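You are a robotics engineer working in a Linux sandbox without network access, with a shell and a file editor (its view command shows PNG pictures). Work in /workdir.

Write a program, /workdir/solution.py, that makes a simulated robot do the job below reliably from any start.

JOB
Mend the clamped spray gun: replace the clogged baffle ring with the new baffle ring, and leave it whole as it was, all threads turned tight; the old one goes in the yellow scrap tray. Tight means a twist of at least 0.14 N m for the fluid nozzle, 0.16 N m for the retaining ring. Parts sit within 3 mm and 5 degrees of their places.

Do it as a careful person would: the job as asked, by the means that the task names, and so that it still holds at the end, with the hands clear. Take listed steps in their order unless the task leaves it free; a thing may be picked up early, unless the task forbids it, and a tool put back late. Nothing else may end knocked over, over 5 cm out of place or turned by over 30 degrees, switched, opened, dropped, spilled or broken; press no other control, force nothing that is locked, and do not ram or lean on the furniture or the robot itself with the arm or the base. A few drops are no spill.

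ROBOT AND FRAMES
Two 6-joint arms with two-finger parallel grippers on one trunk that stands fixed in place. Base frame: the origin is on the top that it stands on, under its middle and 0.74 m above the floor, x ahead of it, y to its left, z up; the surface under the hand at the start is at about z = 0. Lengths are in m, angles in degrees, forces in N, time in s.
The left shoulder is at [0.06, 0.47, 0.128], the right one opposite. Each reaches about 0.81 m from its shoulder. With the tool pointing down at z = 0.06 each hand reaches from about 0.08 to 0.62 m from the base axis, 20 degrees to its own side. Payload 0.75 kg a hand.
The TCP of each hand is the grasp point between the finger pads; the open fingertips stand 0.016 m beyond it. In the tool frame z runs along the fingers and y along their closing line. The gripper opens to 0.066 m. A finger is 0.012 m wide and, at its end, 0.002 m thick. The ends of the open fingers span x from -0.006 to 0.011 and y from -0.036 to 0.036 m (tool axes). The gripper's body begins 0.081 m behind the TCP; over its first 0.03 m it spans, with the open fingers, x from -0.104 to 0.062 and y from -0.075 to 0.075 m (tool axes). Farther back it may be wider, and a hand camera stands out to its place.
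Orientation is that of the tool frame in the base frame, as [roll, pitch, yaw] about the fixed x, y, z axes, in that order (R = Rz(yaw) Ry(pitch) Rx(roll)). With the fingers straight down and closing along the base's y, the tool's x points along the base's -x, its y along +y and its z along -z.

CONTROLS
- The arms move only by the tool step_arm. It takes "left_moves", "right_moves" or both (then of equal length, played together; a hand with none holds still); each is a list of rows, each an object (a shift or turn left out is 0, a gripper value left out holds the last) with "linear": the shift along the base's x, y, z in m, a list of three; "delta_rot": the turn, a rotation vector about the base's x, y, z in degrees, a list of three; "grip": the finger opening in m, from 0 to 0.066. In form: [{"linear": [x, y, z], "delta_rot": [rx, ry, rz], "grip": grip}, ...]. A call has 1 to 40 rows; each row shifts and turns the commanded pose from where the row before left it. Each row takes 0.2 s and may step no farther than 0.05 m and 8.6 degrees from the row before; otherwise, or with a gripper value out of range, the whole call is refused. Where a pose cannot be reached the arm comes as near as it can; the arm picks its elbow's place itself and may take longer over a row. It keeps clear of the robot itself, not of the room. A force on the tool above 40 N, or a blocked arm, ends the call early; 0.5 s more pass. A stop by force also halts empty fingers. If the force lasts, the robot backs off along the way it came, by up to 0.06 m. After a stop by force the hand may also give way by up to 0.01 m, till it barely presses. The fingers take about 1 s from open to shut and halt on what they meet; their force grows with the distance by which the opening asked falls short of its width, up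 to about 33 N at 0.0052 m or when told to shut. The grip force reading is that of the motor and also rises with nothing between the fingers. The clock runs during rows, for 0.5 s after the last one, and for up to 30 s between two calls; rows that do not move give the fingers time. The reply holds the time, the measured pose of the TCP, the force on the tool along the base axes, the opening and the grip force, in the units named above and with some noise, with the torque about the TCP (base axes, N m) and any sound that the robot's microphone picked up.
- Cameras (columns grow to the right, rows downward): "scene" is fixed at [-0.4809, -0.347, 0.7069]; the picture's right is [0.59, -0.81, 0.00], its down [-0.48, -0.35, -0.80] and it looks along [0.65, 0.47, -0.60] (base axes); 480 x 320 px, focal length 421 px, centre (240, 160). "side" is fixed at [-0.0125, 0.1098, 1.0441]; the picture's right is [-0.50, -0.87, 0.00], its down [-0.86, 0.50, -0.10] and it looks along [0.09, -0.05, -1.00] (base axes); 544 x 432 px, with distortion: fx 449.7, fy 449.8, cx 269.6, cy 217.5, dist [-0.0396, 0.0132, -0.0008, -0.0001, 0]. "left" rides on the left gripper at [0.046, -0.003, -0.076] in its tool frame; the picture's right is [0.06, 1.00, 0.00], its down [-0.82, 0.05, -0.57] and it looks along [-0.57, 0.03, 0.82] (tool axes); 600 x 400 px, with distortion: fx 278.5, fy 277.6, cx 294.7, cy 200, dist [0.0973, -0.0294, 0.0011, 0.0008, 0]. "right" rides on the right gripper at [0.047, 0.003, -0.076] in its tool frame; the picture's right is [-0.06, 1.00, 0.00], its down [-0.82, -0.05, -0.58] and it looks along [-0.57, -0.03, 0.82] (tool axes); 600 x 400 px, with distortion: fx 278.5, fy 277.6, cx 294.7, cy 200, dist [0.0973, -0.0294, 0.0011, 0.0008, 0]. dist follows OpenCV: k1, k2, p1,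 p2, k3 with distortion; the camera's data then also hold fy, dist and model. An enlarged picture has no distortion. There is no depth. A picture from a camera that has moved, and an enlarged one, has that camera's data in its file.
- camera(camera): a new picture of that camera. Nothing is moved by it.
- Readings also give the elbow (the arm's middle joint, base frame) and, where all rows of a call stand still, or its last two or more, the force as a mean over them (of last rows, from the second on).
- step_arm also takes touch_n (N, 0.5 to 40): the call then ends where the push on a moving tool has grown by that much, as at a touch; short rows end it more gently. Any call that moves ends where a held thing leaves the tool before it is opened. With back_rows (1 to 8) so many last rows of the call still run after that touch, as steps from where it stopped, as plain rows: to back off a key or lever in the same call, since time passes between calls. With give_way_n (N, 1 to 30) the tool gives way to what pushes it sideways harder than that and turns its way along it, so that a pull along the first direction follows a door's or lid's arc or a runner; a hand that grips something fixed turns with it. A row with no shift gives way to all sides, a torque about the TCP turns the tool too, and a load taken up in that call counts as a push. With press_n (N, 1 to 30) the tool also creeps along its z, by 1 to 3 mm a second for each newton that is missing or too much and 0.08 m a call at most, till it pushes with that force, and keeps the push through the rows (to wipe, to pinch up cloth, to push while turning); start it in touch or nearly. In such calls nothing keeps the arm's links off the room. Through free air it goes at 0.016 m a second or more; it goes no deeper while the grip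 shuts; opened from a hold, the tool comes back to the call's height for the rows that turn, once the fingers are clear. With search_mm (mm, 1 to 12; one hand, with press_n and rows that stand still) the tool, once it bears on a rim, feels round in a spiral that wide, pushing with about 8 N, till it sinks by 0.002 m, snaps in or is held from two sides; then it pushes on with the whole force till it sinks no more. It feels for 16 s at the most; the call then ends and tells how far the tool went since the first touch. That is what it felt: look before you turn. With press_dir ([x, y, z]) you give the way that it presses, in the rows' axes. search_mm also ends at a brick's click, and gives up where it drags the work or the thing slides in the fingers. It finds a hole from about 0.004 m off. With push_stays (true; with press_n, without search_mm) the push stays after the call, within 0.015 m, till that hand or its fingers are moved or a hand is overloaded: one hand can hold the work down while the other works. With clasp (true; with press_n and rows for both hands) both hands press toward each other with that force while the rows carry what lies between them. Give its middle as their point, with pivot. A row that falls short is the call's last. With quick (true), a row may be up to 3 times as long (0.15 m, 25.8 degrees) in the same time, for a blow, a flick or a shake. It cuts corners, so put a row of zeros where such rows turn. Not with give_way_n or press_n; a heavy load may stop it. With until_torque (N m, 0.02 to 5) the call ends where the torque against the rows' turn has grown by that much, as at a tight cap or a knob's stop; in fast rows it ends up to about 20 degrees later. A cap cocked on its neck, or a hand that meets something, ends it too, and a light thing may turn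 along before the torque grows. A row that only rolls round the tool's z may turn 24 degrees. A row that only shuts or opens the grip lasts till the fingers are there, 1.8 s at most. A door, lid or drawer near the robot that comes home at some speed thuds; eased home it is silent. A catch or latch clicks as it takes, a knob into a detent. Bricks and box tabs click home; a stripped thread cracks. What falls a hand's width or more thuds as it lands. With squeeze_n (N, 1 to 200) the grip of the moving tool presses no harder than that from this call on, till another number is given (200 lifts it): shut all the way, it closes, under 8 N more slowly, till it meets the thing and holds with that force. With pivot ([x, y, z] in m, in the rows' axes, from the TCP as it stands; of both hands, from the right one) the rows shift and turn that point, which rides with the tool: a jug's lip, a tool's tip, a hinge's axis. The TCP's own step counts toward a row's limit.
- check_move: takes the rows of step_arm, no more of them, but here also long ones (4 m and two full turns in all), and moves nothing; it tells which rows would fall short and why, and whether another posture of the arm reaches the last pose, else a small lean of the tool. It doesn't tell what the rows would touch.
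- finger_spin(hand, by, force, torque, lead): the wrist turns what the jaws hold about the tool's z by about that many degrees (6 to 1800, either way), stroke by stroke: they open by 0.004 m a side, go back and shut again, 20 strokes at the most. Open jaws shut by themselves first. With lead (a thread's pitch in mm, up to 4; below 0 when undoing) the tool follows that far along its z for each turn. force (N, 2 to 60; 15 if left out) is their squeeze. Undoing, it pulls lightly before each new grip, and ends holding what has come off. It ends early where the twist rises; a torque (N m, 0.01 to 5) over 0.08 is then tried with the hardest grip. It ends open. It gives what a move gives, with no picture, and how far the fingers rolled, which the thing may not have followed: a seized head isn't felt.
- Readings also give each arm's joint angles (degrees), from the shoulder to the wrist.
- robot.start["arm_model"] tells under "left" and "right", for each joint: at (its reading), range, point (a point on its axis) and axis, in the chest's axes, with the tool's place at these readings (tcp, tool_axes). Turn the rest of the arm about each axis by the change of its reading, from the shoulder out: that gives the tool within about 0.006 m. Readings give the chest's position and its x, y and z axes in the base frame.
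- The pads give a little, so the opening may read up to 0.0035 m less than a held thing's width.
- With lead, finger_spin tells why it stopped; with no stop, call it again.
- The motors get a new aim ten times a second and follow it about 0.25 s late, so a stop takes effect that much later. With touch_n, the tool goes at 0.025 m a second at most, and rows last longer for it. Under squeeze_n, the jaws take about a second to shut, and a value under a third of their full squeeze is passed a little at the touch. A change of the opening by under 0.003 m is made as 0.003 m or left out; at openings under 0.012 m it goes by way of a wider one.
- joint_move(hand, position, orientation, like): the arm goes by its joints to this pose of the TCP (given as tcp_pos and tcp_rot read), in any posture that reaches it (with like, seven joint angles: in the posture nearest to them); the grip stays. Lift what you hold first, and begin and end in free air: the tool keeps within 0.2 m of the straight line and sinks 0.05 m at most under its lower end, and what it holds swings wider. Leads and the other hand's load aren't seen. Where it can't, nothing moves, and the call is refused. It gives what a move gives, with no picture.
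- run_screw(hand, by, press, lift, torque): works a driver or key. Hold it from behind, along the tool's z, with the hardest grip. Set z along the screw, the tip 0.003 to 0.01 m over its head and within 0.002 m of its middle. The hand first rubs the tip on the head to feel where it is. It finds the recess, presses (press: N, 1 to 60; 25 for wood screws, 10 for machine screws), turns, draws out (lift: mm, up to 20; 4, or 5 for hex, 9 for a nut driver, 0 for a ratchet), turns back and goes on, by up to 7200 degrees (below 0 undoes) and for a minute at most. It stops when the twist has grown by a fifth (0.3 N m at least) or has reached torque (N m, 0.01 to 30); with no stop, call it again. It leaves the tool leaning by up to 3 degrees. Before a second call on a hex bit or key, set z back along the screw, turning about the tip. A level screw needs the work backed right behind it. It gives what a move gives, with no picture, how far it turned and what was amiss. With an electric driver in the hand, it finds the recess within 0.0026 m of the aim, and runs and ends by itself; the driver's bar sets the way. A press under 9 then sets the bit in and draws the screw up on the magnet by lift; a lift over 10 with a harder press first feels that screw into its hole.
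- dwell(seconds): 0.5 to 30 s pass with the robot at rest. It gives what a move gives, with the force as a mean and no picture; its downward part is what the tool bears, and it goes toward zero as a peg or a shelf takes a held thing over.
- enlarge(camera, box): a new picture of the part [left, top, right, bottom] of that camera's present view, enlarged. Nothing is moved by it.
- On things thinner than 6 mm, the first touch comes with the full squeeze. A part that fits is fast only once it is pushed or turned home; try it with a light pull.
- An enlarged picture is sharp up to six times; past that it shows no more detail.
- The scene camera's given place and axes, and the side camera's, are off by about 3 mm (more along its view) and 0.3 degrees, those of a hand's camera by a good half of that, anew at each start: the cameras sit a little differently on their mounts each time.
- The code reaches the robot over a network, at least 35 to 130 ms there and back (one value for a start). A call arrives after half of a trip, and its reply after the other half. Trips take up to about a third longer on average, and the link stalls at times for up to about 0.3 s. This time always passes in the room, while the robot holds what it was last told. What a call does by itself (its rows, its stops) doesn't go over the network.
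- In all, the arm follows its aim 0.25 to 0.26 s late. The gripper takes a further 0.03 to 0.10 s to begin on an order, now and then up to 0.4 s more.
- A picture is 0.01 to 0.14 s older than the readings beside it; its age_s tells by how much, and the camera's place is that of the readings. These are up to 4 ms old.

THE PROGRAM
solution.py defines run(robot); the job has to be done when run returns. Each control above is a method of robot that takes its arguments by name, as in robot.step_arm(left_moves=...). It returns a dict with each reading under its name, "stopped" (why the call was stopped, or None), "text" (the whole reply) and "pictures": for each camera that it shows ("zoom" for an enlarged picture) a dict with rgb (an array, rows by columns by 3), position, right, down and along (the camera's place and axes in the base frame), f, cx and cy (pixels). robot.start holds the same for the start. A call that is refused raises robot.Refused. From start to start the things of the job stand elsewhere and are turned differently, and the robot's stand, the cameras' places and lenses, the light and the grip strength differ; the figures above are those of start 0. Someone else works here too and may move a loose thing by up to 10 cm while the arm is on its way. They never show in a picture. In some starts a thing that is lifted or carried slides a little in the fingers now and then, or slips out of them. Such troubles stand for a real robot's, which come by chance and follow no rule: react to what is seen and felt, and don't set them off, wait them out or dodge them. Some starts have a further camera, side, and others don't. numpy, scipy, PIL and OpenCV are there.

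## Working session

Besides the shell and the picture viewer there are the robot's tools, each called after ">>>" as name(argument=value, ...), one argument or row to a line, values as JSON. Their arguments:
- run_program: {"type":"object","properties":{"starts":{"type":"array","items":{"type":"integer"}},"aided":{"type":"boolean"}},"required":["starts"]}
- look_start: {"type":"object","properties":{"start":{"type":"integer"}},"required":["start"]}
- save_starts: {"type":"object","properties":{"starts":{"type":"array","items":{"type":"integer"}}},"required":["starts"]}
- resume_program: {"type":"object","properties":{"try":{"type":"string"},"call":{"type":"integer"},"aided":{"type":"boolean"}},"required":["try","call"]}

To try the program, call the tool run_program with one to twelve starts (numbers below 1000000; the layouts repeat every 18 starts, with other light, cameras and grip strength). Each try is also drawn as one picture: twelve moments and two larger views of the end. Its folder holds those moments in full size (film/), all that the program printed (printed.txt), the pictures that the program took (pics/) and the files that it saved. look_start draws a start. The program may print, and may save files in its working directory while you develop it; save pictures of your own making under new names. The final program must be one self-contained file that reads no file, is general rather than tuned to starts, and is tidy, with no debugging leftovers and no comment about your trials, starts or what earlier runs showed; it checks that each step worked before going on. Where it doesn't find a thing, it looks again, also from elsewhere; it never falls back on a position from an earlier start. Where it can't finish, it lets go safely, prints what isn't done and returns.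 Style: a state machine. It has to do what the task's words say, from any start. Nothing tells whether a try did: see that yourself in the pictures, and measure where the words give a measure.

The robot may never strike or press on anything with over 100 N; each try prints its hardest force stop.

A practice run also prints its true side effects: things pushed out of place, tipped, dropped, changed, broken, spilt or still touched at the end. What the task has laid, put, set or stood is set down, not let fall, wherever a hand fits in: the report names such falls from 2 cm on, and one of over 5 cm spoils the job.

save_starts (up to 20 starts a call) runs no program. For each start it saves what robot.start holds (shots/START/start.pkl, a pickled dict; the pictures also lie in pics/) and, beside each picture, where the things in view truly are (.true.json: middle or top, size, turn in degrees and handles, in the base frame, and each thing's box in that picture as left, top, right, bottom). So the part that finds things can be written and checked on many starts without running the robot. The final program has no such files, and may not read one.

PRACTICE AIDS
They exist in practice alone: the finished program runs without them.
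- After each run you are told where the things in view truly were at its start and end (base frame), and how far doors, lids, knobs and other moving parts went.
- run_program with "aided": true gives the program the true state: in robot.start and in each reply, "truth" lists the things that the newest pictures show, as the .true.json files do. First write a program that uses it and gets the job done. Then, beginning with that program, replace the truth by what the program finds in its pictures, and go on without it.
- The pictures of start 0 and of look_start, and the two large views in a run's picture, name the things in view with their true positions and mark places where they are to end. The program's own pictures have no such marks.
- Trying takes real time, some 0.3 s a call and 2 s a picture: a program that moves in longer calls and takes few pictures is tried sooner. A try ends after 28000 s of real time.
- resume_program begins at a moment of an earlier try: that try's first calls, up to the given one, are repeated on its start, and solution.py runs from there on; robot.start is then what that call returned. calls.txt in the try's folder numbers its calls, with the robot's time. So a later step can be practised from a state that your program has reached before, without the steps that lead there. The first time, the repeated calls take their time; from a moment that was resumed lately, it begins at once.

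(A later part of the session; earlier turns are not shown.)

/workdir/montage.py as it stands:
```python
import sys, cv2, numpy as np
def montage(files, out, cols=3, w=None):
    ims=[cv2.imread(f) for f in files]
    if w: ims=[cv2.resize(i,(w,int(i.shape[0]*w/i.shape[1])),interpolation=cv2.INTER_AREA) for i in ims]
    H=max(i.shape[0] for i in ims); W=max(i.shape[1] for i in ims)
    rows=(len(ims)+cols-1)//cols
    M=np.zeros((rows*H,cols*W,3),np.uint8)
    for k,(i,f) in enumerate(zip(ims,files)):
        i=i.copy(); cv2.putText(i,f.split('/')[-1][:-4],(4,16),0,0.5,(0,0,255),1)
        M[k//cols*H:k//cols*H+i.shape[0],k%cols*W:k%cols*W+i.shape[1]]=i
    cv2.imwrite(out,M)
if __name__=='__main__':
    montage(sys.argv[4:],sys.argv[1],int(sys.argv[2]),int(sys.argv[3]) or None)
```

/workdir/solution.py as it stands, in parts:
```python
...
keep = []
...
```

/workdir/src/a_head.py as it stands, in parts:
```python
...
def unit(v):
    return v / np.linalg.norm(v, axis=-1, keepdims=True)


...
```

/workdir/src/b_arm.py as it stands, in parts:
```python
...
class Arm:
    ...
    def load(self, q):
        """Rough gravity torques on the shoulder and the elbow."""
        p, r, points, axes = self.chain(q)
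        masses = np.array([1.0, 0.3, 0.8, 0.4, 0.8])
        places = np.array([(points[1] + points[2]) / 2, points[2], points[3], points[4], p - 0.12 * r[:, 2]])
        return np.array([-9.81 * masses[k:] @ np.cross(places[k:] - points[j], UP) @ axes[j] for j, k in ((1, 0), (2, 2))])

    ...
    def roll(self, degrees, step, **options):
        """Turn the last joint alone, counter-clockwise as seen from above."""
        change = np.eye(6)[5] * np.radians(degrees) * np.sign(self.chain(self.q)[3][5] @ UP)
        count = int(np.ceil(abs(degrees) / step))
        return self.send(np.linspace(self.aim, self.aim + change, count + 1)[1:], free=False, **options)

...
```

```bash
cd /workdir; cat src/d_calib.py; cat devkit.py xp.py solution.py
```

```text
# ---------------------------------------------------------------- calibration

def fixed_pixels(views):
    """The pixels that show the fingers: dark in all of one hand camera's pictures."""
    grey = np.array([cv2.GaussianBlur(cv2.cvtColor(v.rgb, cv2.COLOR_RGB2GRAY), (0, 0), 1.5) for v in views], float)
    dark = np.percentile(grey / np.percentile(grey, 80, axis=(1, 2))[:, None, None], 70, axis=0) < 0.5
    return cv2.dilate(dark.astype(np.uint8), np.ones((15, 15), np.uint8)) > 0


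def features(view, hidden):
    grey = cv2.cvtColor(view.rgb, cv2.COLOR_RGB2GRAY)
    sift = cv2.SIFT_create(2000, contrastThreshold=0.008, enable_precise_upscale=True)
    points, marks = sift.detectAndCompute(grey, (~hidden).astype(np.uint8))
    if marks is None:
        return np.zeros((0, 2)), np.zeros((0, 128), np.float32)
    return view.slopes([p.pt for p in points]), np.sqrt(marks / np.maximum(marks.sum(1, keepdims=True), 1))


def matched_tracks(views, found):
    """Points seen in several pictures, as arrays of picture number, point number and direction."""
    first = np.cumsum([0] + [len(slopes) for slopes, _ in found])
    links = []
    for i, (slopes_i, marks_i) in enumerate(found):
        for j, (slopes_j, marks_j) in enumerate(found[:i]):
            if min(len(slopes_i), len(slopes_j)) < 20 or views[i].axes[:, 2] @ views[j].axes[:, 2] < 0.45:
                continue
            likeness = marks_i @ marks_j.T
            best = likeness.argmax(1)
            gaps = np.sqrt(np.maximum(2 - 2 * np.partition(likeness, -2, axis=1)[:, -2:], 0))
            a = np.flatnonzero((likeness.argmax(0)[best] == np.arange(len(best))) & (gaps[:, 1] < 0.8 * gaps[:, 0]))
            ray_a = unit(np.c_[slopes_i[a], np.ones(len(a))] @ views[i].axes.T)
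            ray_b = unit(np.c_[slopes_j[best[a]], np.ones(len(a))] @ views[j].axes.T)
            normal = unit(np.cross(views[i].position - views[j].position, ray_a))
            a = a[np.abs(np.sum(normal * ray_b, 1)) < 0.25]
            if len(a) < 14:
                continue
            _, good = cv2.findEssentialMat(slopes_i[a], slopes_j[best[a]], np.eye(3), cv2.USAC_MAGSAC, 0.999,
                                           0.9 / views[i].focal[0])
            if good is not None and good.sum() >= 12:
                a = a[good.ravel() > 0]
                links.append(np.c_[first[i] + a, first[j] + best[a]])
    if not links:
        raise Trouble('the hand cameras see too little to calibrate the arms')
    links = np.vstack(links)
    graph = sparse.coo_matrix((np.ones(len(links)), links.T), (first[-1], first[-1]))
    point = sparse.csgraph.connected_components(graph, directed=False)[1]
    picture = np.repeat(np.arange(len(found)), np.diff(first))
    sightings = np.bincount(point)
    pictures = np.bincount(np.unique(point * len(found) + picture) // len(found))
    keep = ((sightings >= 2) & (sightings == pictures))[point]
    return picture[keep], np.unique(point[keep], return_inverse=True)[1], np.vstack([s for s, _ in found])[keep]


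def triangulate(origins, rays, point):
    """For each point number the place nearest to its rays, and how well the rays fix it."""
    across = np.eye(3) - rays[:, :, None] * rays[:, None, :]
    normal, target = np.zeros((point.max() + 1, 3, 3)), np.zeros((point.max() + 1, 3, 1))
    np.add.at(normal, point, across)
    np.add.at(target, point, across @ origins[:, :, None])
    spread = np.linalg.eigvalsh(normal)
    return np.linalg.solve(normal + 1e-9 * np.eye(3), target)[..., 0], spread[:, 0] / spread[:, 2]


def block_matrix(blocks, columns, count):
    """A sparse matrix whose k-th pair of rows holds blocks[k] at block column columns[k]."""
    return sparse.bsr_matrix((blocks, columns, np.arange(len(blocks) + 1)),
                             (2 * len(blocks), count * blocks.shape[2])).tocsr()


def error_jacobian(arm, q):
    """How the camera's place and turn change with each of the arm's errors."""
    _, r, points, axes = arm.chain(arm.true_angles(q))
    joints = np.vstack([np.cross(axes, arm.camera_pose(q)[0] - points).T, axes.T])
    return np.hstack([joints, np.kron(np.eye(2), r), joints[:, 1:3] * arm.load(q)])


def calibrate(arms, views):
    """Find both arms' errors by bundle adjustment over their hand cameras' pictures, with the top at z = 0.

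    Gives the points that were reconstructed and how many of them each picture saw.
    """
    hidden = {arm: fixed_pixels([v for v in views if v.arm is arm]) for arm in arms}
    all_pictures, all_points, all_slopes = matched_tracks(views, [features(v, hidden[v.arm]) for v in views])
    count, focal = len(views), views[0].focal[0]
    places, axes = np.array([v.position for v in views]), np.array([v.axes for v in views])
    trust = np.r_[[1 / (0.2 * MM)] * 3, [1 / np.radians(0.05)] * 3]
    prior = np.tile(1 / np.r_[np.radians([1.5, 1.5, 1.5, 3, 3, 1.5]), [2 * MM] * 3, np.radians([0.2] * 3), np.radians([0.04] * 2)], len(arms))
    for gate, soft, flat in ((40, 8, 0), (15, 3, 0), (5, 1.2, 0), (3, 0.7, 6 * MM), (2, 0.5, 3 * MM), (1.5, 0.4, 1.5 * MM)):
        rays = unit(np.einsum('nij,nj->ni', axes[all_pictures], np.c_[all_slopes, np.ones(len(all_slopes))]))
        cloud, spread = triangulate(places[all_pictures], rays, all_points)
        local = np.einsum('nji,nj->ni', axes[all_pictures], cloud[all_points] - places[all_pictures])
        wrong = np.linalg.norm(local[:, :2] / local[:, 2:] - all_slopes, axis=1) * focal > gate
        dropped = spread < 2e-3
        dropped[all_points[wrong | (local[:, 2] < 0.04) | (local[:, 2] > 1.5)]] = True
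        keep = ~dropped[all_points]
        if keep.sum() < 100:
            raise Trouble('the hand cameras see too little to calibrate the arms')
        picture, slopes = all_pictures[keep], all_slopes[keep]
        kept, point = np.unique(all_points[keep], return_inverse=True)
        cloud = cloud[kept]
        for _ in range(4):
            offset = cloud[point] - places[picture]
            local = np.einsum('nji,nj->ni', axes[picture], offset)
            miss = (local[:, :2] / local[:, 2:] - slopes) * focal
            weight = 2.5 / np.sqrt(1 + np.sum(miss ** 2, 1) / soft ** 2) * min(1, 1 / soft)
            lens = np.concatenate([np.eye(2) * np.ones((len(miss), 1, 1)), -(local[:, :2] / local[:, 2:])[..., None]], 2)
            by_point = (focal * weight / local[:, 2])[:, None, None] * lens @ axes[picture].transpose(0, 2, 1)
            cameras = block_matrix(np.concatenate([-by_point, by_point @ cross_matrix(offset)], 2), picture, count)
            points = block_matrix(by_point, point, len(cloud))
            miss = (miss * weight[:, None]).ravel()
            stiffness = np.tile(np.eye(3), (len(cloud), 1, 1))
            np.add.at(stiffness, point, by_point.transpose(0, 2, 1) @ by_point)
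            pull = (points.T @ miss).reshape(-1, 3)
            if flat:
                level = np.exp(-(cloud[:, 2] / flat) ** 2) / flat ** 2
                stiffness[:, 2, 2] += level
                pull[:, 2] += level * cloud[:, 2]
            give = sparse.bsr_matrix((np.linalg.inv(stiffness), np.arange(len(cloud)), np.arange(len(cloud) + 1)))
            coupling = cameras.T @ points
            tie = np.zeros((6 * count, 6 * count + len(prior)))
            strain = np.zeros(6 * count)
            for k, view in enumerate(views):
                rows, column = slice(6 * k, 6 * k + 6), 6 * count + 14 * arms.index(view.arm)
                view.place()
                strain[rows] = trust * np.r_[places[k] - view.position, turn_of(axes[k] @ view.axes.T)]
                tie[rows, rows] = np.diag(trust)
                tie[rows, column:column + 14] = -trust[:, None] * error_jacobian(view.arm, view.q)
            normal, gradient = tie.T @ tie + np.diag(np.r_[np.zeros(6 * count), prior ** 2]), tie.T @ strain
            normal[:6 * count, :6 * count] += (cameras.T @ cameras - coupling @ give @ coupling.T).toarray()
            gradient += np.r_[cameras.T @ miss - coupling @ (give @ pull.ravel()),
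                              prior ** 2 * np.concatenate([arm.errors for arm in arms])]
            step = -np.linalg.solve(normal, gradient)
            moves = step[:6 * count].reshape(-1, 6)
            places, axes = places + moves[:, :3], turn(moves[:, 3:]) @ axes
            cloud = cloud - (give @ (pull.ravel() + coupling.T @ step[:6 * count])).reshape(-1, 3)
            for arm, change in zip(arms, step[6 * count:].reshape(-1, 14)):
                arm.errors = arm.errors + change
    for view in views:
        view.place()
    return cloud, np.bincount(picture, minlength=count)
import pickle, sys, os, time, numpy as np
def load_src(names=None):
    import glob
    ns = {'__name__': 'srcmod'}
    import types
    m = types.ModuleType('srcmod'); sys.modules['srcmod'] = m
    for f in sorted(glob.glob('/workdir/src/*.py')):
        if names and os.path.basename(f)[0] not in names: continue
        exec(compile(open(f).read(), f, 'exec'), m.__dict__)
    return m
class Rec:
    """records the calls"""
    def __init__(s, robot):
        s.__dict__.update(r=robot, start=robot.start, Refused=robot.Refused, log=[('start', {}, robot.start)])
    def __getattr__(s, n):
        if n.startswith('__'): raise AttributeError(n)
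        f = getattr(s.r, n)
        def g(**kw):
            r = f(**kw); s.log.append((n, kw, r)); return r
        return g
    def __reduce__(s): return (dict, ())
    def save(s): pickle.dump(s.log, open('log.pkl', 'wb'))
class Fake:
    def __init__(s, start): s.start = start
_f = None
def note(*a):
    global _f
    if _f is None: _f = open('notes.txt', 'w')
    print(*a, file=_f, flush=True)
def extra(r):
    return [l for l in r['text'].split('\n') if not any(l.startswith(x) for x in ('left_', 'right_', 'chest', 'time_s', 'left joints', 'right joints'))]
np.set_printoptions(precision=2, suppress=True, linewidth=200)
from devkit import *
S = load_src(); globals().update({k: v for k, v in S.__dict__.items() if k[0] != '_'})
LEFT = [(0.22, 0.22, 0.32, 0), (0.16, 0.12, 0.30, -25), (0.16, 0.04, 0.24, 0), (0.16, 0.04, 0.24, -45), (0.18, 0.12, 0.26, -85), (0.25, 0.16, 0.30, -130), (0.26, 0.22, 0.30, -175),
        (0.20, 0.20, 0.24, -120), (0.12, 0.20, 0.22, -50), (0.08, 0.18, 0.20, 0), (0.12, 0.12, 0.23, 45), (0.17, 0.06, 0.25, 80), (0.17, 0.02, 0.24, 40), (0.22, 0.26, 0.32, 20)]
RIGHT = [(0.22, -0.22, 0.32, 0), (0.10, -0.2, 0.22, 0), (0.12, -0.2, 0.22, 45), (0.18, -0.12, 0.26, 85), (0.16, -0.03, 0.24, 45), (0.16, -0.02, 0.24, 0), (0.16, -0.05, 0.25, -45), (0.15, -0.10, 0.27, -80)]
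def survey(L, R):
    views = []
    R.move((np.array([0.22, -0.33, 0.32]), pointing_down(0)))
    for arm, tour in ((L, LEFT), (R, RIGHT)):
        for x, y, z, yaw in tour:
            arm.move((np.array([x, y, z]), pointing_down(yaw)))
            views.append(arm.look())
    R.move((np.array([0.22, -0.33, 0.32]), pointing_down(0)))
    calibrate([L, R], views)
    return views
def zoom(arm, X, half=0.035):
    c, A = arm.camera_pose(arm.q); p = arm.robot.start['pictures'][arm.name] if 'pictures' in arm.robot.start and arm.name in arm.robot.start['pictures'] else arm.pic0
    v = View(p, arm, arm.q); u = v.pixels(X); w = half * v.focal[0] / ((X - c) @ A[:, 2])
    return arm.look([int(max(0, u[0] - w)), int(max(0, u[1] - w)), int(min(600, u[0] + w)), int(min(400, u[1] + w))])
def st(arm, tag=''):
    p, r = arm.pose(); rp = arm.reply; n = arm.name
    note(tag, 't', rp['time_s'], 'call', len(arm.robot.log) - 1, 'p', p * 1000, 'tilt', np.degrees(r[:2, 2]), 'yaw %.1f' % yaw_of(r), 'F', rp[n + '_contact_force'], 'Tz', rp[n + '_wrist_torque'][2], 'open', rp[n + '_opening'], rp[n + '_gripper_force'], rp['stopped'], extra(rp))
def tr(arm, names=('retaining ring', 'air cap', 'fluid nozzle', 'clogged baffle ring', 'new baffle ring')):
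    for t in arm.reply.get('truth', []):
        if t['name'] in names: note('      ', t['name'], t['centre'], t['yaw'], t['tilt'], t['foot_top_z'])
def goto(arm, P, yaw=0, **kw):
    arm.move((np.array(P), pointing_down(yaw)), **kw); return arm.settle(np.array(P), pointing_down(yaw))
def hole(z, g):
    u = z.pixels(at(g, 0.16)); s = z.focal[0] / np.linalg.norm(z.position - g) * 0.001
    b = z.rgb.max(2).astype(np.float32); k = np.zeros((61, 61), np.float32); rr = np.hypot(*np.mgrid[-30:31, -30:31]) / s
    k[rr < 1.1] = 1 / (rr < 1.1).sum(); m = (rr > 1.5) & (rr < 2.1); k[m] = -2 / m.sum(); m = (rr > 2.6) & (rr < 3.4); k[m] = 1 / m.sum()
    f = cv2.filter2D(b, -1, k); yy, xx = np.mgrid[:f.shape[0], :f.shape[1]]; f[np.hypot(xx - u[0], yy - u[1]) > 9 * s] = -1e9
    return np.unravel_index(f.argmax(), f.shape)[::-1]
def resume(robot, path):
    d = pickle.load(open(path, 'rb'))
    last = robot.start
    robot.__dict__['start'] = d['start']
    L, R = Arm(robot, 'left'), Arm(robot, 'right')
    L.errors, R.errors = d['errors']
    L.read(last); R.read(last); L.lose_aim(); R.lose_aim()
    return L, R, d
def tq(L, tag, name='retaining ring'):
    r = L.reply
    t = [x for x in r.get('truth', []) if x['name'] == name]
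    note(tag, 't', r['time_s'], 'aim6 %.2f q6 %.2f lag %.2f' % tuple(np.degrees([L.aim[5], L.q[5], L.aim[5] - L.q[5]])), 'Tz', r[L.name + '_wrist_torque'][2], 'Fz', r[L.name + '_contact_force'][2], 'p', L.pose()[0] * 1000, 'open', L.opening, [(x['yaw'], x['centre'], x['tilt']) for x in t], extra(r))
def around(L, g, z, zc, keep, tag, half=0.03, yaws=(-100, -30, 50)):
    for yaw in yaws:
        L.move((at(g, z), pointing_down(yaw))); v = zoom(L, at(g, zc), half); keep.append((tag, v.rgb, v.position, v.axes, v.focal, v.centre, L.pose()))
def shot(L, X, keep, tag, half=0.03):
    v = zoom(L, X, half); keep.append((tag, v.rgb, v.position, v.axes, v.focal, v.centre, L.pose()))
import sys; sys.path.insert(0, '/workdir')
from xp import *
keep = []
def run(robot):
    robot = Rec(robot)
    try: go(robot)
    finally: pickle.dump(keep, open('keep.pkl', 'wb'))
def go(robot):
    L, R, d = resume(robot, '/workdir/state16.pkl'); g = d['g']
    L.grip(0.066); L.move((at(g, 0.18), pointing_down(0)), step=0.01); L.fix_aim(); st(L, 'sync')
    around(L, g, 0.19, 0.15, keep, 'whole')
    L.move((at(g, 0.18), pointing_down(-120))); goto(L, at(g, 0.18), -240); goto(L, at(g, 0.143), -240, step=0.006); L.look()
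    for k in range(5):
        L.send([L.centred()]); L.grip(0.0); tq(L, 'held')
        L.roll(320, 20); tq(L, 'rolled')
        if k >= 3:
            p0 = L.pose()[0]; L.move((at(g, p0[2] + 0.008), L.pose()[1]), step=0.002, free=False); tq(L, 'pull')
            if L.pose()[0][2] - p0[2] > 0.004: break
        L.grip(0.055); L.roll(-320, 20); L.settle(at(g, 0.143 + 0.0013 * (k + 1)), pointing_down(-240)); tq(L, 'back')
    Rr = L.pose()[1]
    L.move((at(g, 0.205), Rr), step=0.005); tq(L, 'lifted'); shot(L, L.pose()[0], keep, 'ring held', 0.035); L.look(); tq(L, 'lifted')
    st(L, 'LIFTED')
    P = np.array([0.045, 0.165, 0.0])
    L.move((at(g, 0.21), pointing_down(0)), (at(P, 0.19), pointing_down(0))); goto(L, at(P, 0.05), 0); L.look(); tq(L, 'over')
    goto(L, at(P, 0.036), 0, step=0.004); tq(L, 'near')
    L.move((at(P, 0.027), pointing_down(0)), step=0.002, free=False); tq(L, 'down')
    L.send([L.centred()], free=False); L.grip(0.06); L.move((at(P, 0.07), pointing_down(0)), step=0.01); L.look(); tq(L, 'left')
    around(L, P, 0.07, 0.025, keep, 'ring parked', 0.035, (-50, 30))
    L.move((at(P, 0.19), pointing_down(0)), (at(g, 0.2), pointing_down(0)))
    around(L, g, 0.19, 0.15, keep, 'cap')
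    goto(L, at(g, 0.19), -90); goto(L, at(g, 0.161), -90, step=0.006); L.send([L.centred()]); L.grip(0.0); tq(L, 'held', 'air cap')
    L.move((at(g, 0.2), pointing_down(-90)), step=0.004); shot(L, L.pose()[0], keep, 'cap held'); L.look(); tq(L, 'lifted', 'air cap')
    P = np.array([0.08, 0.215, 0.0])
    L.move((at(P, 0.17), pointing_down(-90))); goto(L, at(P, 0.05), -90); goto(L, at(P, 0.038), -90, step=0.004); tq(L, 'near', 'air cap')
    L.move((at(P, 0.029), pointing_down(-90)), step=0.002, free=False); tq(L, 'down', 'air cap')
    L.send([L.centred()], free=False); L.grip(0.05); L.move((at(P, 0.075), pointing_down(-90)), step=0.01); L.look(); tq(L, 'left', 'air cap')
    around(L, P, 0.075, 0.025, keep, 'cap parked', 0.03, (-90, 0))
    L.grip(0.066)
    around(L, [0.116, 0.163], 0.07, 0.022, keep, 'socket', 0.025, (-60, 0, 40))
    around(L, [0.118, 0.25], 0.06, 0.02, keep, 'new', 0.03, (40, 0, -60))
    L.move((at(P, 0.17), pointing_down(0)), (at(g, 0.2), pointing_down(0)))
    around(L, g, 0.18, 0.143, keep, 'nozzle', 0.025); L.look(); tr(L); st(L, 'END')
```

```bash
cd /workdir; cat > prof.py <<'EOF'
import sys; sys.path.insert(0,'/workdir')
from xp import *
from scipy.optimize import minimize
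from scipy.ndimage import map_coordinates
class V:
    def __init__(s,k):
        s.tag,s.rgb,s.position,s.axes,s.focal,s.centre,s.tool=k
        f=cv2.GaussianBlur(np.sqrt(s.rgb.astype(np.float32)+5),(0,0),1.2)
        s.gx=cv2.Sobel(f,cv2.CV_32F,1,0)/8; s.gy=cv2.Sobel(f,cv2.CV_32F,0,1)/8
    def pixels(s,P):
        l=(P-s.position)@s.axes; return s.centre+s.focal*l[...,:2]/l[...,2:]
def circ(c,r,z,n=120):
    a=np.linspace(0,2*np.pi,n,endpoint=False); return np.stack([c[0]+r*np.cos(a),c[1]+r*np.sin(a),np.full(n,z)],-1)
def score(v,c,r,z):
    u=v.pixels(circ(c,r,z)); t=unit(np.roll(u,-1,0)-np.roll(u,1,0)); n=np.c_[t[:,1],-t[:,0]]
    mx,my=u[:,0].astype(np.float32)[None],u[:,1].astype(np.float32)[None]
    gx=cv2.remap(v.gx,mx,my,cv2.INTER_LINEAR)[0]; gy=cv2.remap(v.gy,mx,my,cv2.INTER_LINEAR)[0]
    gn=np.linalg.norm(gx*n[:,:1]+gy*n[:,1:],axis=1); gt=np.linalg.norm(gx*t[:,:1]+gy*t[:,1:],axis=1)
    return np.mean(np.sqrt(np.maximum(gn-2*gt,0)))
def fit(vs,c,r,z,span=0.003):
    best=None
    rng=np.random.default_rng(0)
    x0=np.array([c[0],c[1],r,z])
    f=lambda x:-sum(score(v,x[:2],x[2],x[3]) for v in vs)
    S=[x0+rng.uniform(-1,1,4)*np.array([span,span,0.001,span]) for _ in range(4000)]
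    S.sort(key=f)
    out=[minimize(lambda y:f(y/1000),s*1000,method='Nelder-Mead',options=dict(initial_simplex=s*1000+np.vstack([np.zeros(4),0.3*np.eye(4)]),xatol=0.005,fatol=1e-4)) for s in S[:12]]
    o=min(out,key=lambda o:o.fun); return o.x/1000,-o.fun/len(vs)
def heat(vs,c,z0,z1,rmax=0.024):
    rs=np.arange(0.0005,rmax,0.0001); zs=np.arange(z1,z0,-0.0002)
    H=np.array([[sum(score(v,c,r,z) for v in vs)/len(vs) for r in rs] for z in zs]); return rs,zs,H
def peaks(rs,zs,H,n=10):
    from scipy.ndimage import maximum_filter
    m=(H==maximum_filter(H,(7,7)))&(H>0.1); I=np.argwhere(m); I=I[np.argsort(-H[m])][:n]
    return [(round(rs[j]*1000,1),round(zs[i]*1000,1),round(float(H[i,j]),2)) for i,j in I]
def overlay(v,c,circles,col=(0,255,0)):
    im=v.rgb.copy()
    for r,z in circles:
        for u in v.pixels(circ(c,r,z,90)): cv2.circle(im,(int(round(u[0])),int(round(u[1]))),1,col,-1)
    return im
if __name__=='__main__':
    K=[V(k) for k in pickle.load(open('runs/012_start16/keep.pkl','rb'))]
    print(K[0].rgb.shape,K[0].focal)
    g=np.array([0.12911,-0.00932])
    for tag,c,r,z,z0,z1 in [('whole',g,0.013,0.160,0.120,0.174),('cap',g,0.013,0.16,0.120,0.174),('nozzle',g,0.01,0.15,0.120,0.165),('socket',(0.116,0.163),0.007,0.028,0.008,0.032),('new',(0.123,0.255),0.016,0.022,0.008,0.026),('ring parked',(0.045,0.165),0.0145,0.036,0.008,0.04),('cap parked',(0.08,0.213),0.013,0.032,0.008,0.046)]:
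        vs=[v for v in K if v.tag==tag]
        x,s=fit(vs,c,r,z,0.004); print(tag,x*1000,s)
        print('   ',peaks(*heat(vs,x[:2],z0,z1)))
EOF
time python3 prof.py; python3 - <<'EOF'
import json,glob,collections
S=collections.defaultdict(set)
for f in glob.glob('/workdir/shots/*/pics/*true.json'):
    d=json.load(open(f))
    for t in (d if isinstance(d,list) else d.get('things',[])):
        S[t['name']].add(tuple(t.get('size',[])))
for k,v in S.items(): print(k,list(v)[:6])
EOF
```

```text
(396, 600, 3) [835.5 835.5]
whole [128.99  -9.23  14.11 157.61] 0.766622432671659
    [(np.float64(1.5), np.float64(160.0), 1.73), (np.float64(2.3), np.float64(161.0), 1.67), (np.float64(14.1), np.float64(157.6), 0.77), (np.float64(12.5), np.float64(161.2), 0.73), (np.float64(21.4), np.float64(148.0), 0.59), (np.float64(14.8), np.float64(149.2), 0.46), (np.float64(0.6), np.float64(164.6), 0.44), (np.float64(16.1), np.float64(154.4), 0.35), (np.float64(11.0), np.float64(164.2), 0.32), (np.float64(21.3), np.float64(124.8), 0.31)]
cap [129.11  -9.22  12.44 161.06] 0.623344244409591
    [(np.float64(1.4), np.float64(160.0), 1.72), (np.float64(2.3), np.float64(161.0), 1.58), (np.float64(12.4), np.float64(161.0), 0.61), (np.float64(16.2), np.float64(144.0), 0.57), (np.float64(14.0), np.float64(157.2), 0.53), (np.float64(16.5), np.float64(141.8), 0.49), (np.float64(16.6), np.float64(129.6), 0.46), (np.float64(0.7), np.float64(164.6), 0.43), (np.float64(16.1), np.float64(129.4), 0.43), (np.float64(16.7), np.float64(131.8), 0.4)]
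nozzle [129.11  -9.17  10.18 150.29] 1.018298059468371
    [(np.float64(10.2), np.float64(150.2), 1.0), (np.float64(16.0), np.float64(140.0), 0.64), (np.float64(7.0), np.float64(150.2), 0.56), (np.float64(16.6), np.float64(130.0), 0.52), (np.float64(1.4), np.float64(160.2), 0.46), (np.float64(8.3), np.float64(154.0), 0.41), (np.float64(16.6), np.float64(121.2), 0.4), (np.float64(19.2), np.float64(133.2), 0.29), (np.float64(8.9), np.float64(146.2), 0.27), (np.float64(5.5), np.float64(145.8), 0.26)]
socket [112.41 161.66   6.25  27.51] 0.4576116176968789
    [(np.float64(6.3), np.float64(27.4), 0.45), (np.float64(5.2), np.float64(23.4), 0.37), (np.float64(3.8), np.float64(19.8), 0.3), (np.float64(3.4), np.float64(21.0), 0.3), (np.float64(3.9), np.float64(24.0), 0.29), (np.float64(4.3), np.float64(22.0), 0.27), (np.float64(4.3), np.float64(26.4), 0.26), (np.float64(6.2), np.float64(19.4), 0.26), (np.float64(3.3), np.float64(26.4), 0.25), (np.float64(7.2), np.float64(21.2), 0.24)]
new [122.46 255.63  16.    21.75] 1.4571404356905997
    [(np.float64(16.0), np.float64(21.8), 1.45), (np.float64(7.1), np.float64(21.0), 1.45), (np.float64(5.7), np.float64(16.4), 0.71), (np.float64(17.7), np.float64(18.4), 0.61), (np.float64(6.9), np.float64(13.6), 0.57), (np.float64(16.1), np.float64(12.2), 0.55), (np.float64(9.5), np.float64(16.2), 0.31), (np.float64(14.6), np.float64(16.4), 0.29), (np.float64(12.4), np.float64(10.6), 0.28), (np.float64(13.0), np.float64(9.8), 0.28)]
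ring parked [ 44.62 164.69  14.64  35.52] 1.1168374932768093
    [(np.float64(14.6), np.float64(35.6), 1.11), (np.float64(21.4), np.float64(35.4), 0.74), (np.float64(14.2), np.float64(33.4), 0.64), (np.float64(16.8), np.float64(13.6), 0.35), (np.float64(22.8), np.float64(20.4), 0.33), (np.float64(21.5), np.float64(22.8), 0.32), (np.float64(11.6), np.float64(24.6), 0.31), (np.float64(17.6), np.float64(11.6), 0.31), (np.float64(22.1), np.float64(16.2), 0.3), (np.float64(22.3), np.float64(17.4), 0.3)]
cap parked [ 79.82 213.58  12.5   32.81] 0.721527278177541
    [(np.float64(2.3), np.float64(32.6), 1.47), (np.float64(12.5), np.float64(32.8), 0.72), (np.float64(14.1), np.float64(29.0), 0.52), (np.float64(16.3), np.float64(15.4), 0.48), (np.float64(11.3), np.float64(35.6), 0.33), (np.float64(14.1), np.float64(15.8), 0.3), (np.float64(17.4), np.float64(21.8), 0.27), (np.float64(0.6), np.float64(36.8), 0.26), (np.float64(16.0), np.float64(25.0), 0.26), (np.float64(15.4), np.float64(22.4), 0.25)]
new baffle ring [(0.032, 0.032, 0.01)]
air cap [(0.032, 0.032, 0.031)]
retaining ring [(0.043, 0.043, 0.024)]
scrap [(0.114, 0.144)]
spray gun leaflet [(0.42, 0.193, 0.265)]
clamped spray gun [(0.2, 0.11, 0.135)]
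yellow scrap tray [(0.12, 0.15, 0.03)]
gun parts board [(0.15, 0.17, 0.028)]
lacquer bottle [(0.032, 0.032, 0.04)]
red touch-up bottle [(0.032, 0.032, 0.04)]
real	1m9.193s
user	1m9.024s
sys	0m0.218s
```

```bash
cd /workdir; tail -4 runs/012_start16/calls.txt | cut -c1-200; cat > t1.py <<'EOF'
from prof import *
K=[V(k) for k in pickle.load(open('runs/012_start16/keep.pkl','rb'))]
vs=[v for v in K if v.tag=='socket']
x,s=fit(vs,(0.115,0.162),0.0083,0.028,0.003); print(x*1000,s)
print([tuple(map(float,p)) for p in peaks(*heat(vs,x[:2],0.008,0.032,0.012))])
ims=[]
for v in vs:
    im=overlay(v,x[:2],[(x[2],x[3])]); im=(255*(im/255.)**0.6).astype(np.uint8); ims.append(cv2.resize(im[40:300,170:430],None,fx=2,fy=2))
cv2.imwrite('view/a.png',np.hstack(ims)[...,::-1])
EOF
python3 t1.py
```

```text
208 279.7 s enlarge
209 282.9 s step_arm
210 282.9 s enlarge
211 283.0 s camera
[110.72 162.21   7.67  28.4 ] 0.7402548194208403
[(4.6, 27.6, 1.09), (7.7, 28.4, 0.73), (5.1, 29.4, 0.66), (5.4, 28.4, 0.59), (7.6, 12.2, 0.45), (6.1, 32.0, 0.4), (6.3, 23.2, 0.38), (8.7, 17.0, 0.33), (6.8, 24.8, 0.33), (2.3, 19.8, 0.31)]
```

View /workdir/view/a.png

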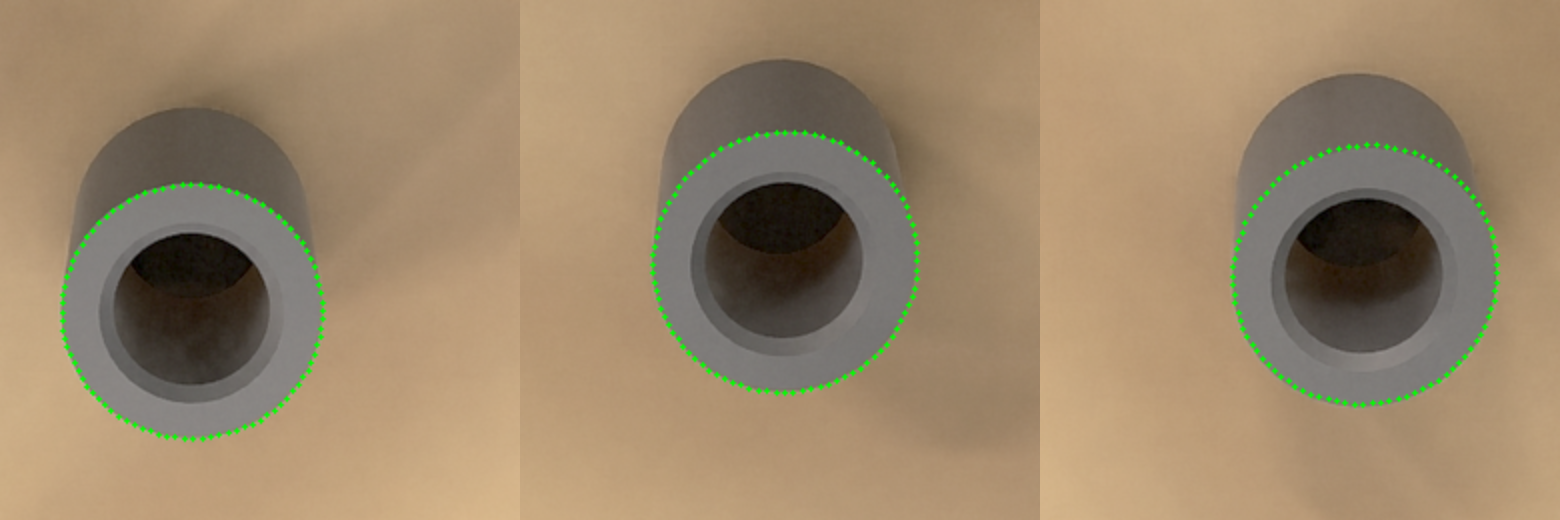

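```bash
cd /workdir; ls shots/0 shots/0/pics; python3 montage.py view/a.png 4 480 $(for i in $(seq 0 17); do ls shots/$i/pics/*scene.png; done); cat shots/3/pics/000_scene.true.json | head -c 1800
```

```text
shots/0:
pics
start.pkl

shots/0/pics:
000_left.json
000_left.png
000_left.true.json
000_right.json
000_right.png
000_right.true.json
000_scene.json
000_scene.png
000_scene.true.json
000_side.json
000_side.png
000_side.true.json
{"time_s": 0.0, "things": [{"name": "new baffle ring", "centre": [0.15, 0.189, 0.017], "size": [0.032, 0.032, 0.01], "yaw": 150.0, "tilt": 0, "foot_top_z": [0.012, 0.022], "box": [209, 169, 221, 178]}, {"name": "air cap", "centre": [0.129, 0.04, 0.155], "size": [0.032, 0.032, 0.031], "yaw": -90.0, "tilt": 0, "foot_top_z": [0.14, 0.171], "box": [233, 147, 245, 161]}, {"name": "retaining ring", "centre": [0.129, 0.04, 0.136], "size": [0.043, 0.043, 0.024], "yaw": -90.0, "tilt": 0, "foot_top_z": [0.124, 0.148], "box": [229, 154, 248, 171]}, {"name": "scrap", "top": [0.158, -0.226, 0.004], "size": [0.114, 0.144], "yaw": -82.0}, {"name": "spray gun leaflet", "centre": [0.333, 0.081, 0.133], "size": [0.42, 0.193, 0.265], "yaw": -94.0, "tilt": 0, "foot_top_z": [0.0, 0.265], "box": [225, 60, 373, 230]}, {"name": "clamped spray gun", "centre": [0.129, 0.01, 0.068], "size": [0.2, 0.11, 0.135], "yaw": -90.0, "tilt": 0, "foot_top_z": [0.0, 0.135], "box": [207, 168, 290, 247]}, {"name": "yellow scrap tray", "centre": [0.158, -0.226, 0.015], "size": [0.12, 0.15, 0.03], "yaw": -82.0, "tilt": 0, "foot_top_z": [0.0, 0.03], "box": [279, 230, 370, 306]}, {"name": "gun parts board", "centre": [0.083, 0.248, 0.014], "size": [0.15, 0.17, 0.028], "yaw": -76.0, "tilt": 0, "foot_top_z": [0.0, 0.028], "box": [143, 153, 224, 200]}]}
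```

View /workdir/view/a.png

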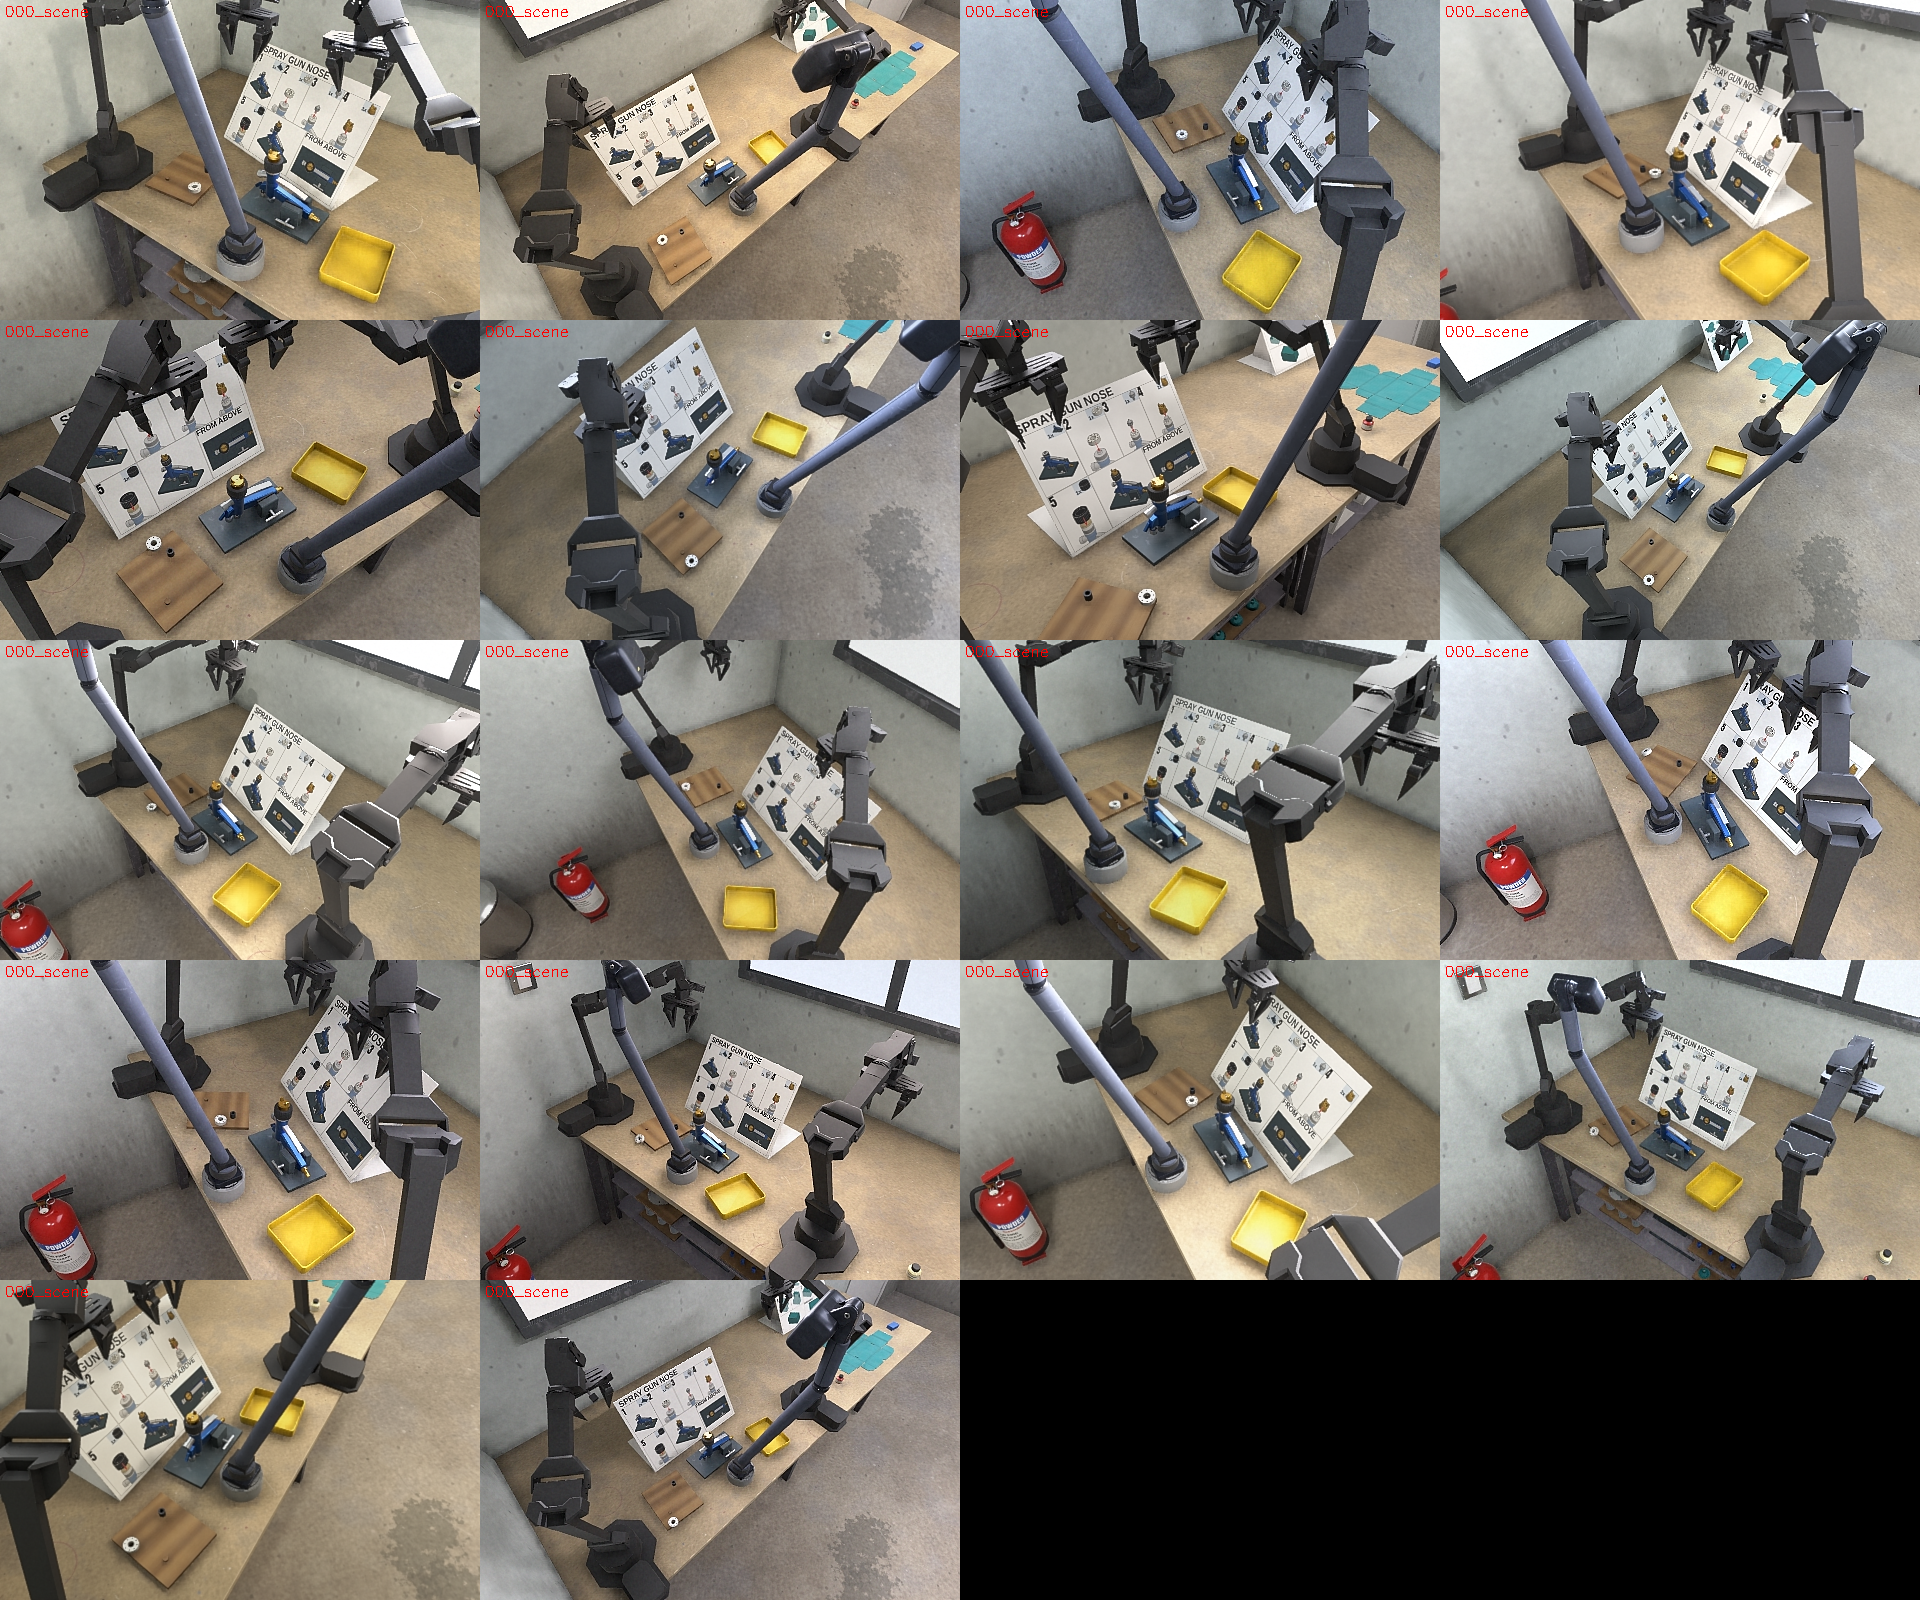

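```bash
cd /workdir; cat > t2.py <<'EOF'
from prof import *
K=[V(k) for k in pickle.load(open('runs/012_start16/keep.pkl','rb'))]
ims=[]
for v in K:
    if v.tag in ('cap','cap parked'):
        u=v.pixels(np.array([0.1291,-0.0092,0.163]) if v.tag=='cap' else np.array([0.0798,0.2136,0.035])).astype(int)
        im=cv2.warpAffine(v.rgb,np.array([[2.,0,300-2*u[0]],[0,2,300-2*u[1]]]),(600,600),flags=cv2.INTER_CUBIC); print(v.tag,u)
        for k in range(0,600,50):
            im[k,::4]=(0,0,255); im[::4,k]=(0,0,255)
        ims.append(im)
ims.append(ims[0]*0)
cv2.imwrite('view/a.png',np.vstack([np.hstack(ims[:3]),np.hstack(ims[3:])])[...,::-1])
EOF
python3 t2.py
```

```text
cap [305 232]
cap [306 235]
cap [305 231]
cap parked [303 233]
cap parked [296 222]
```

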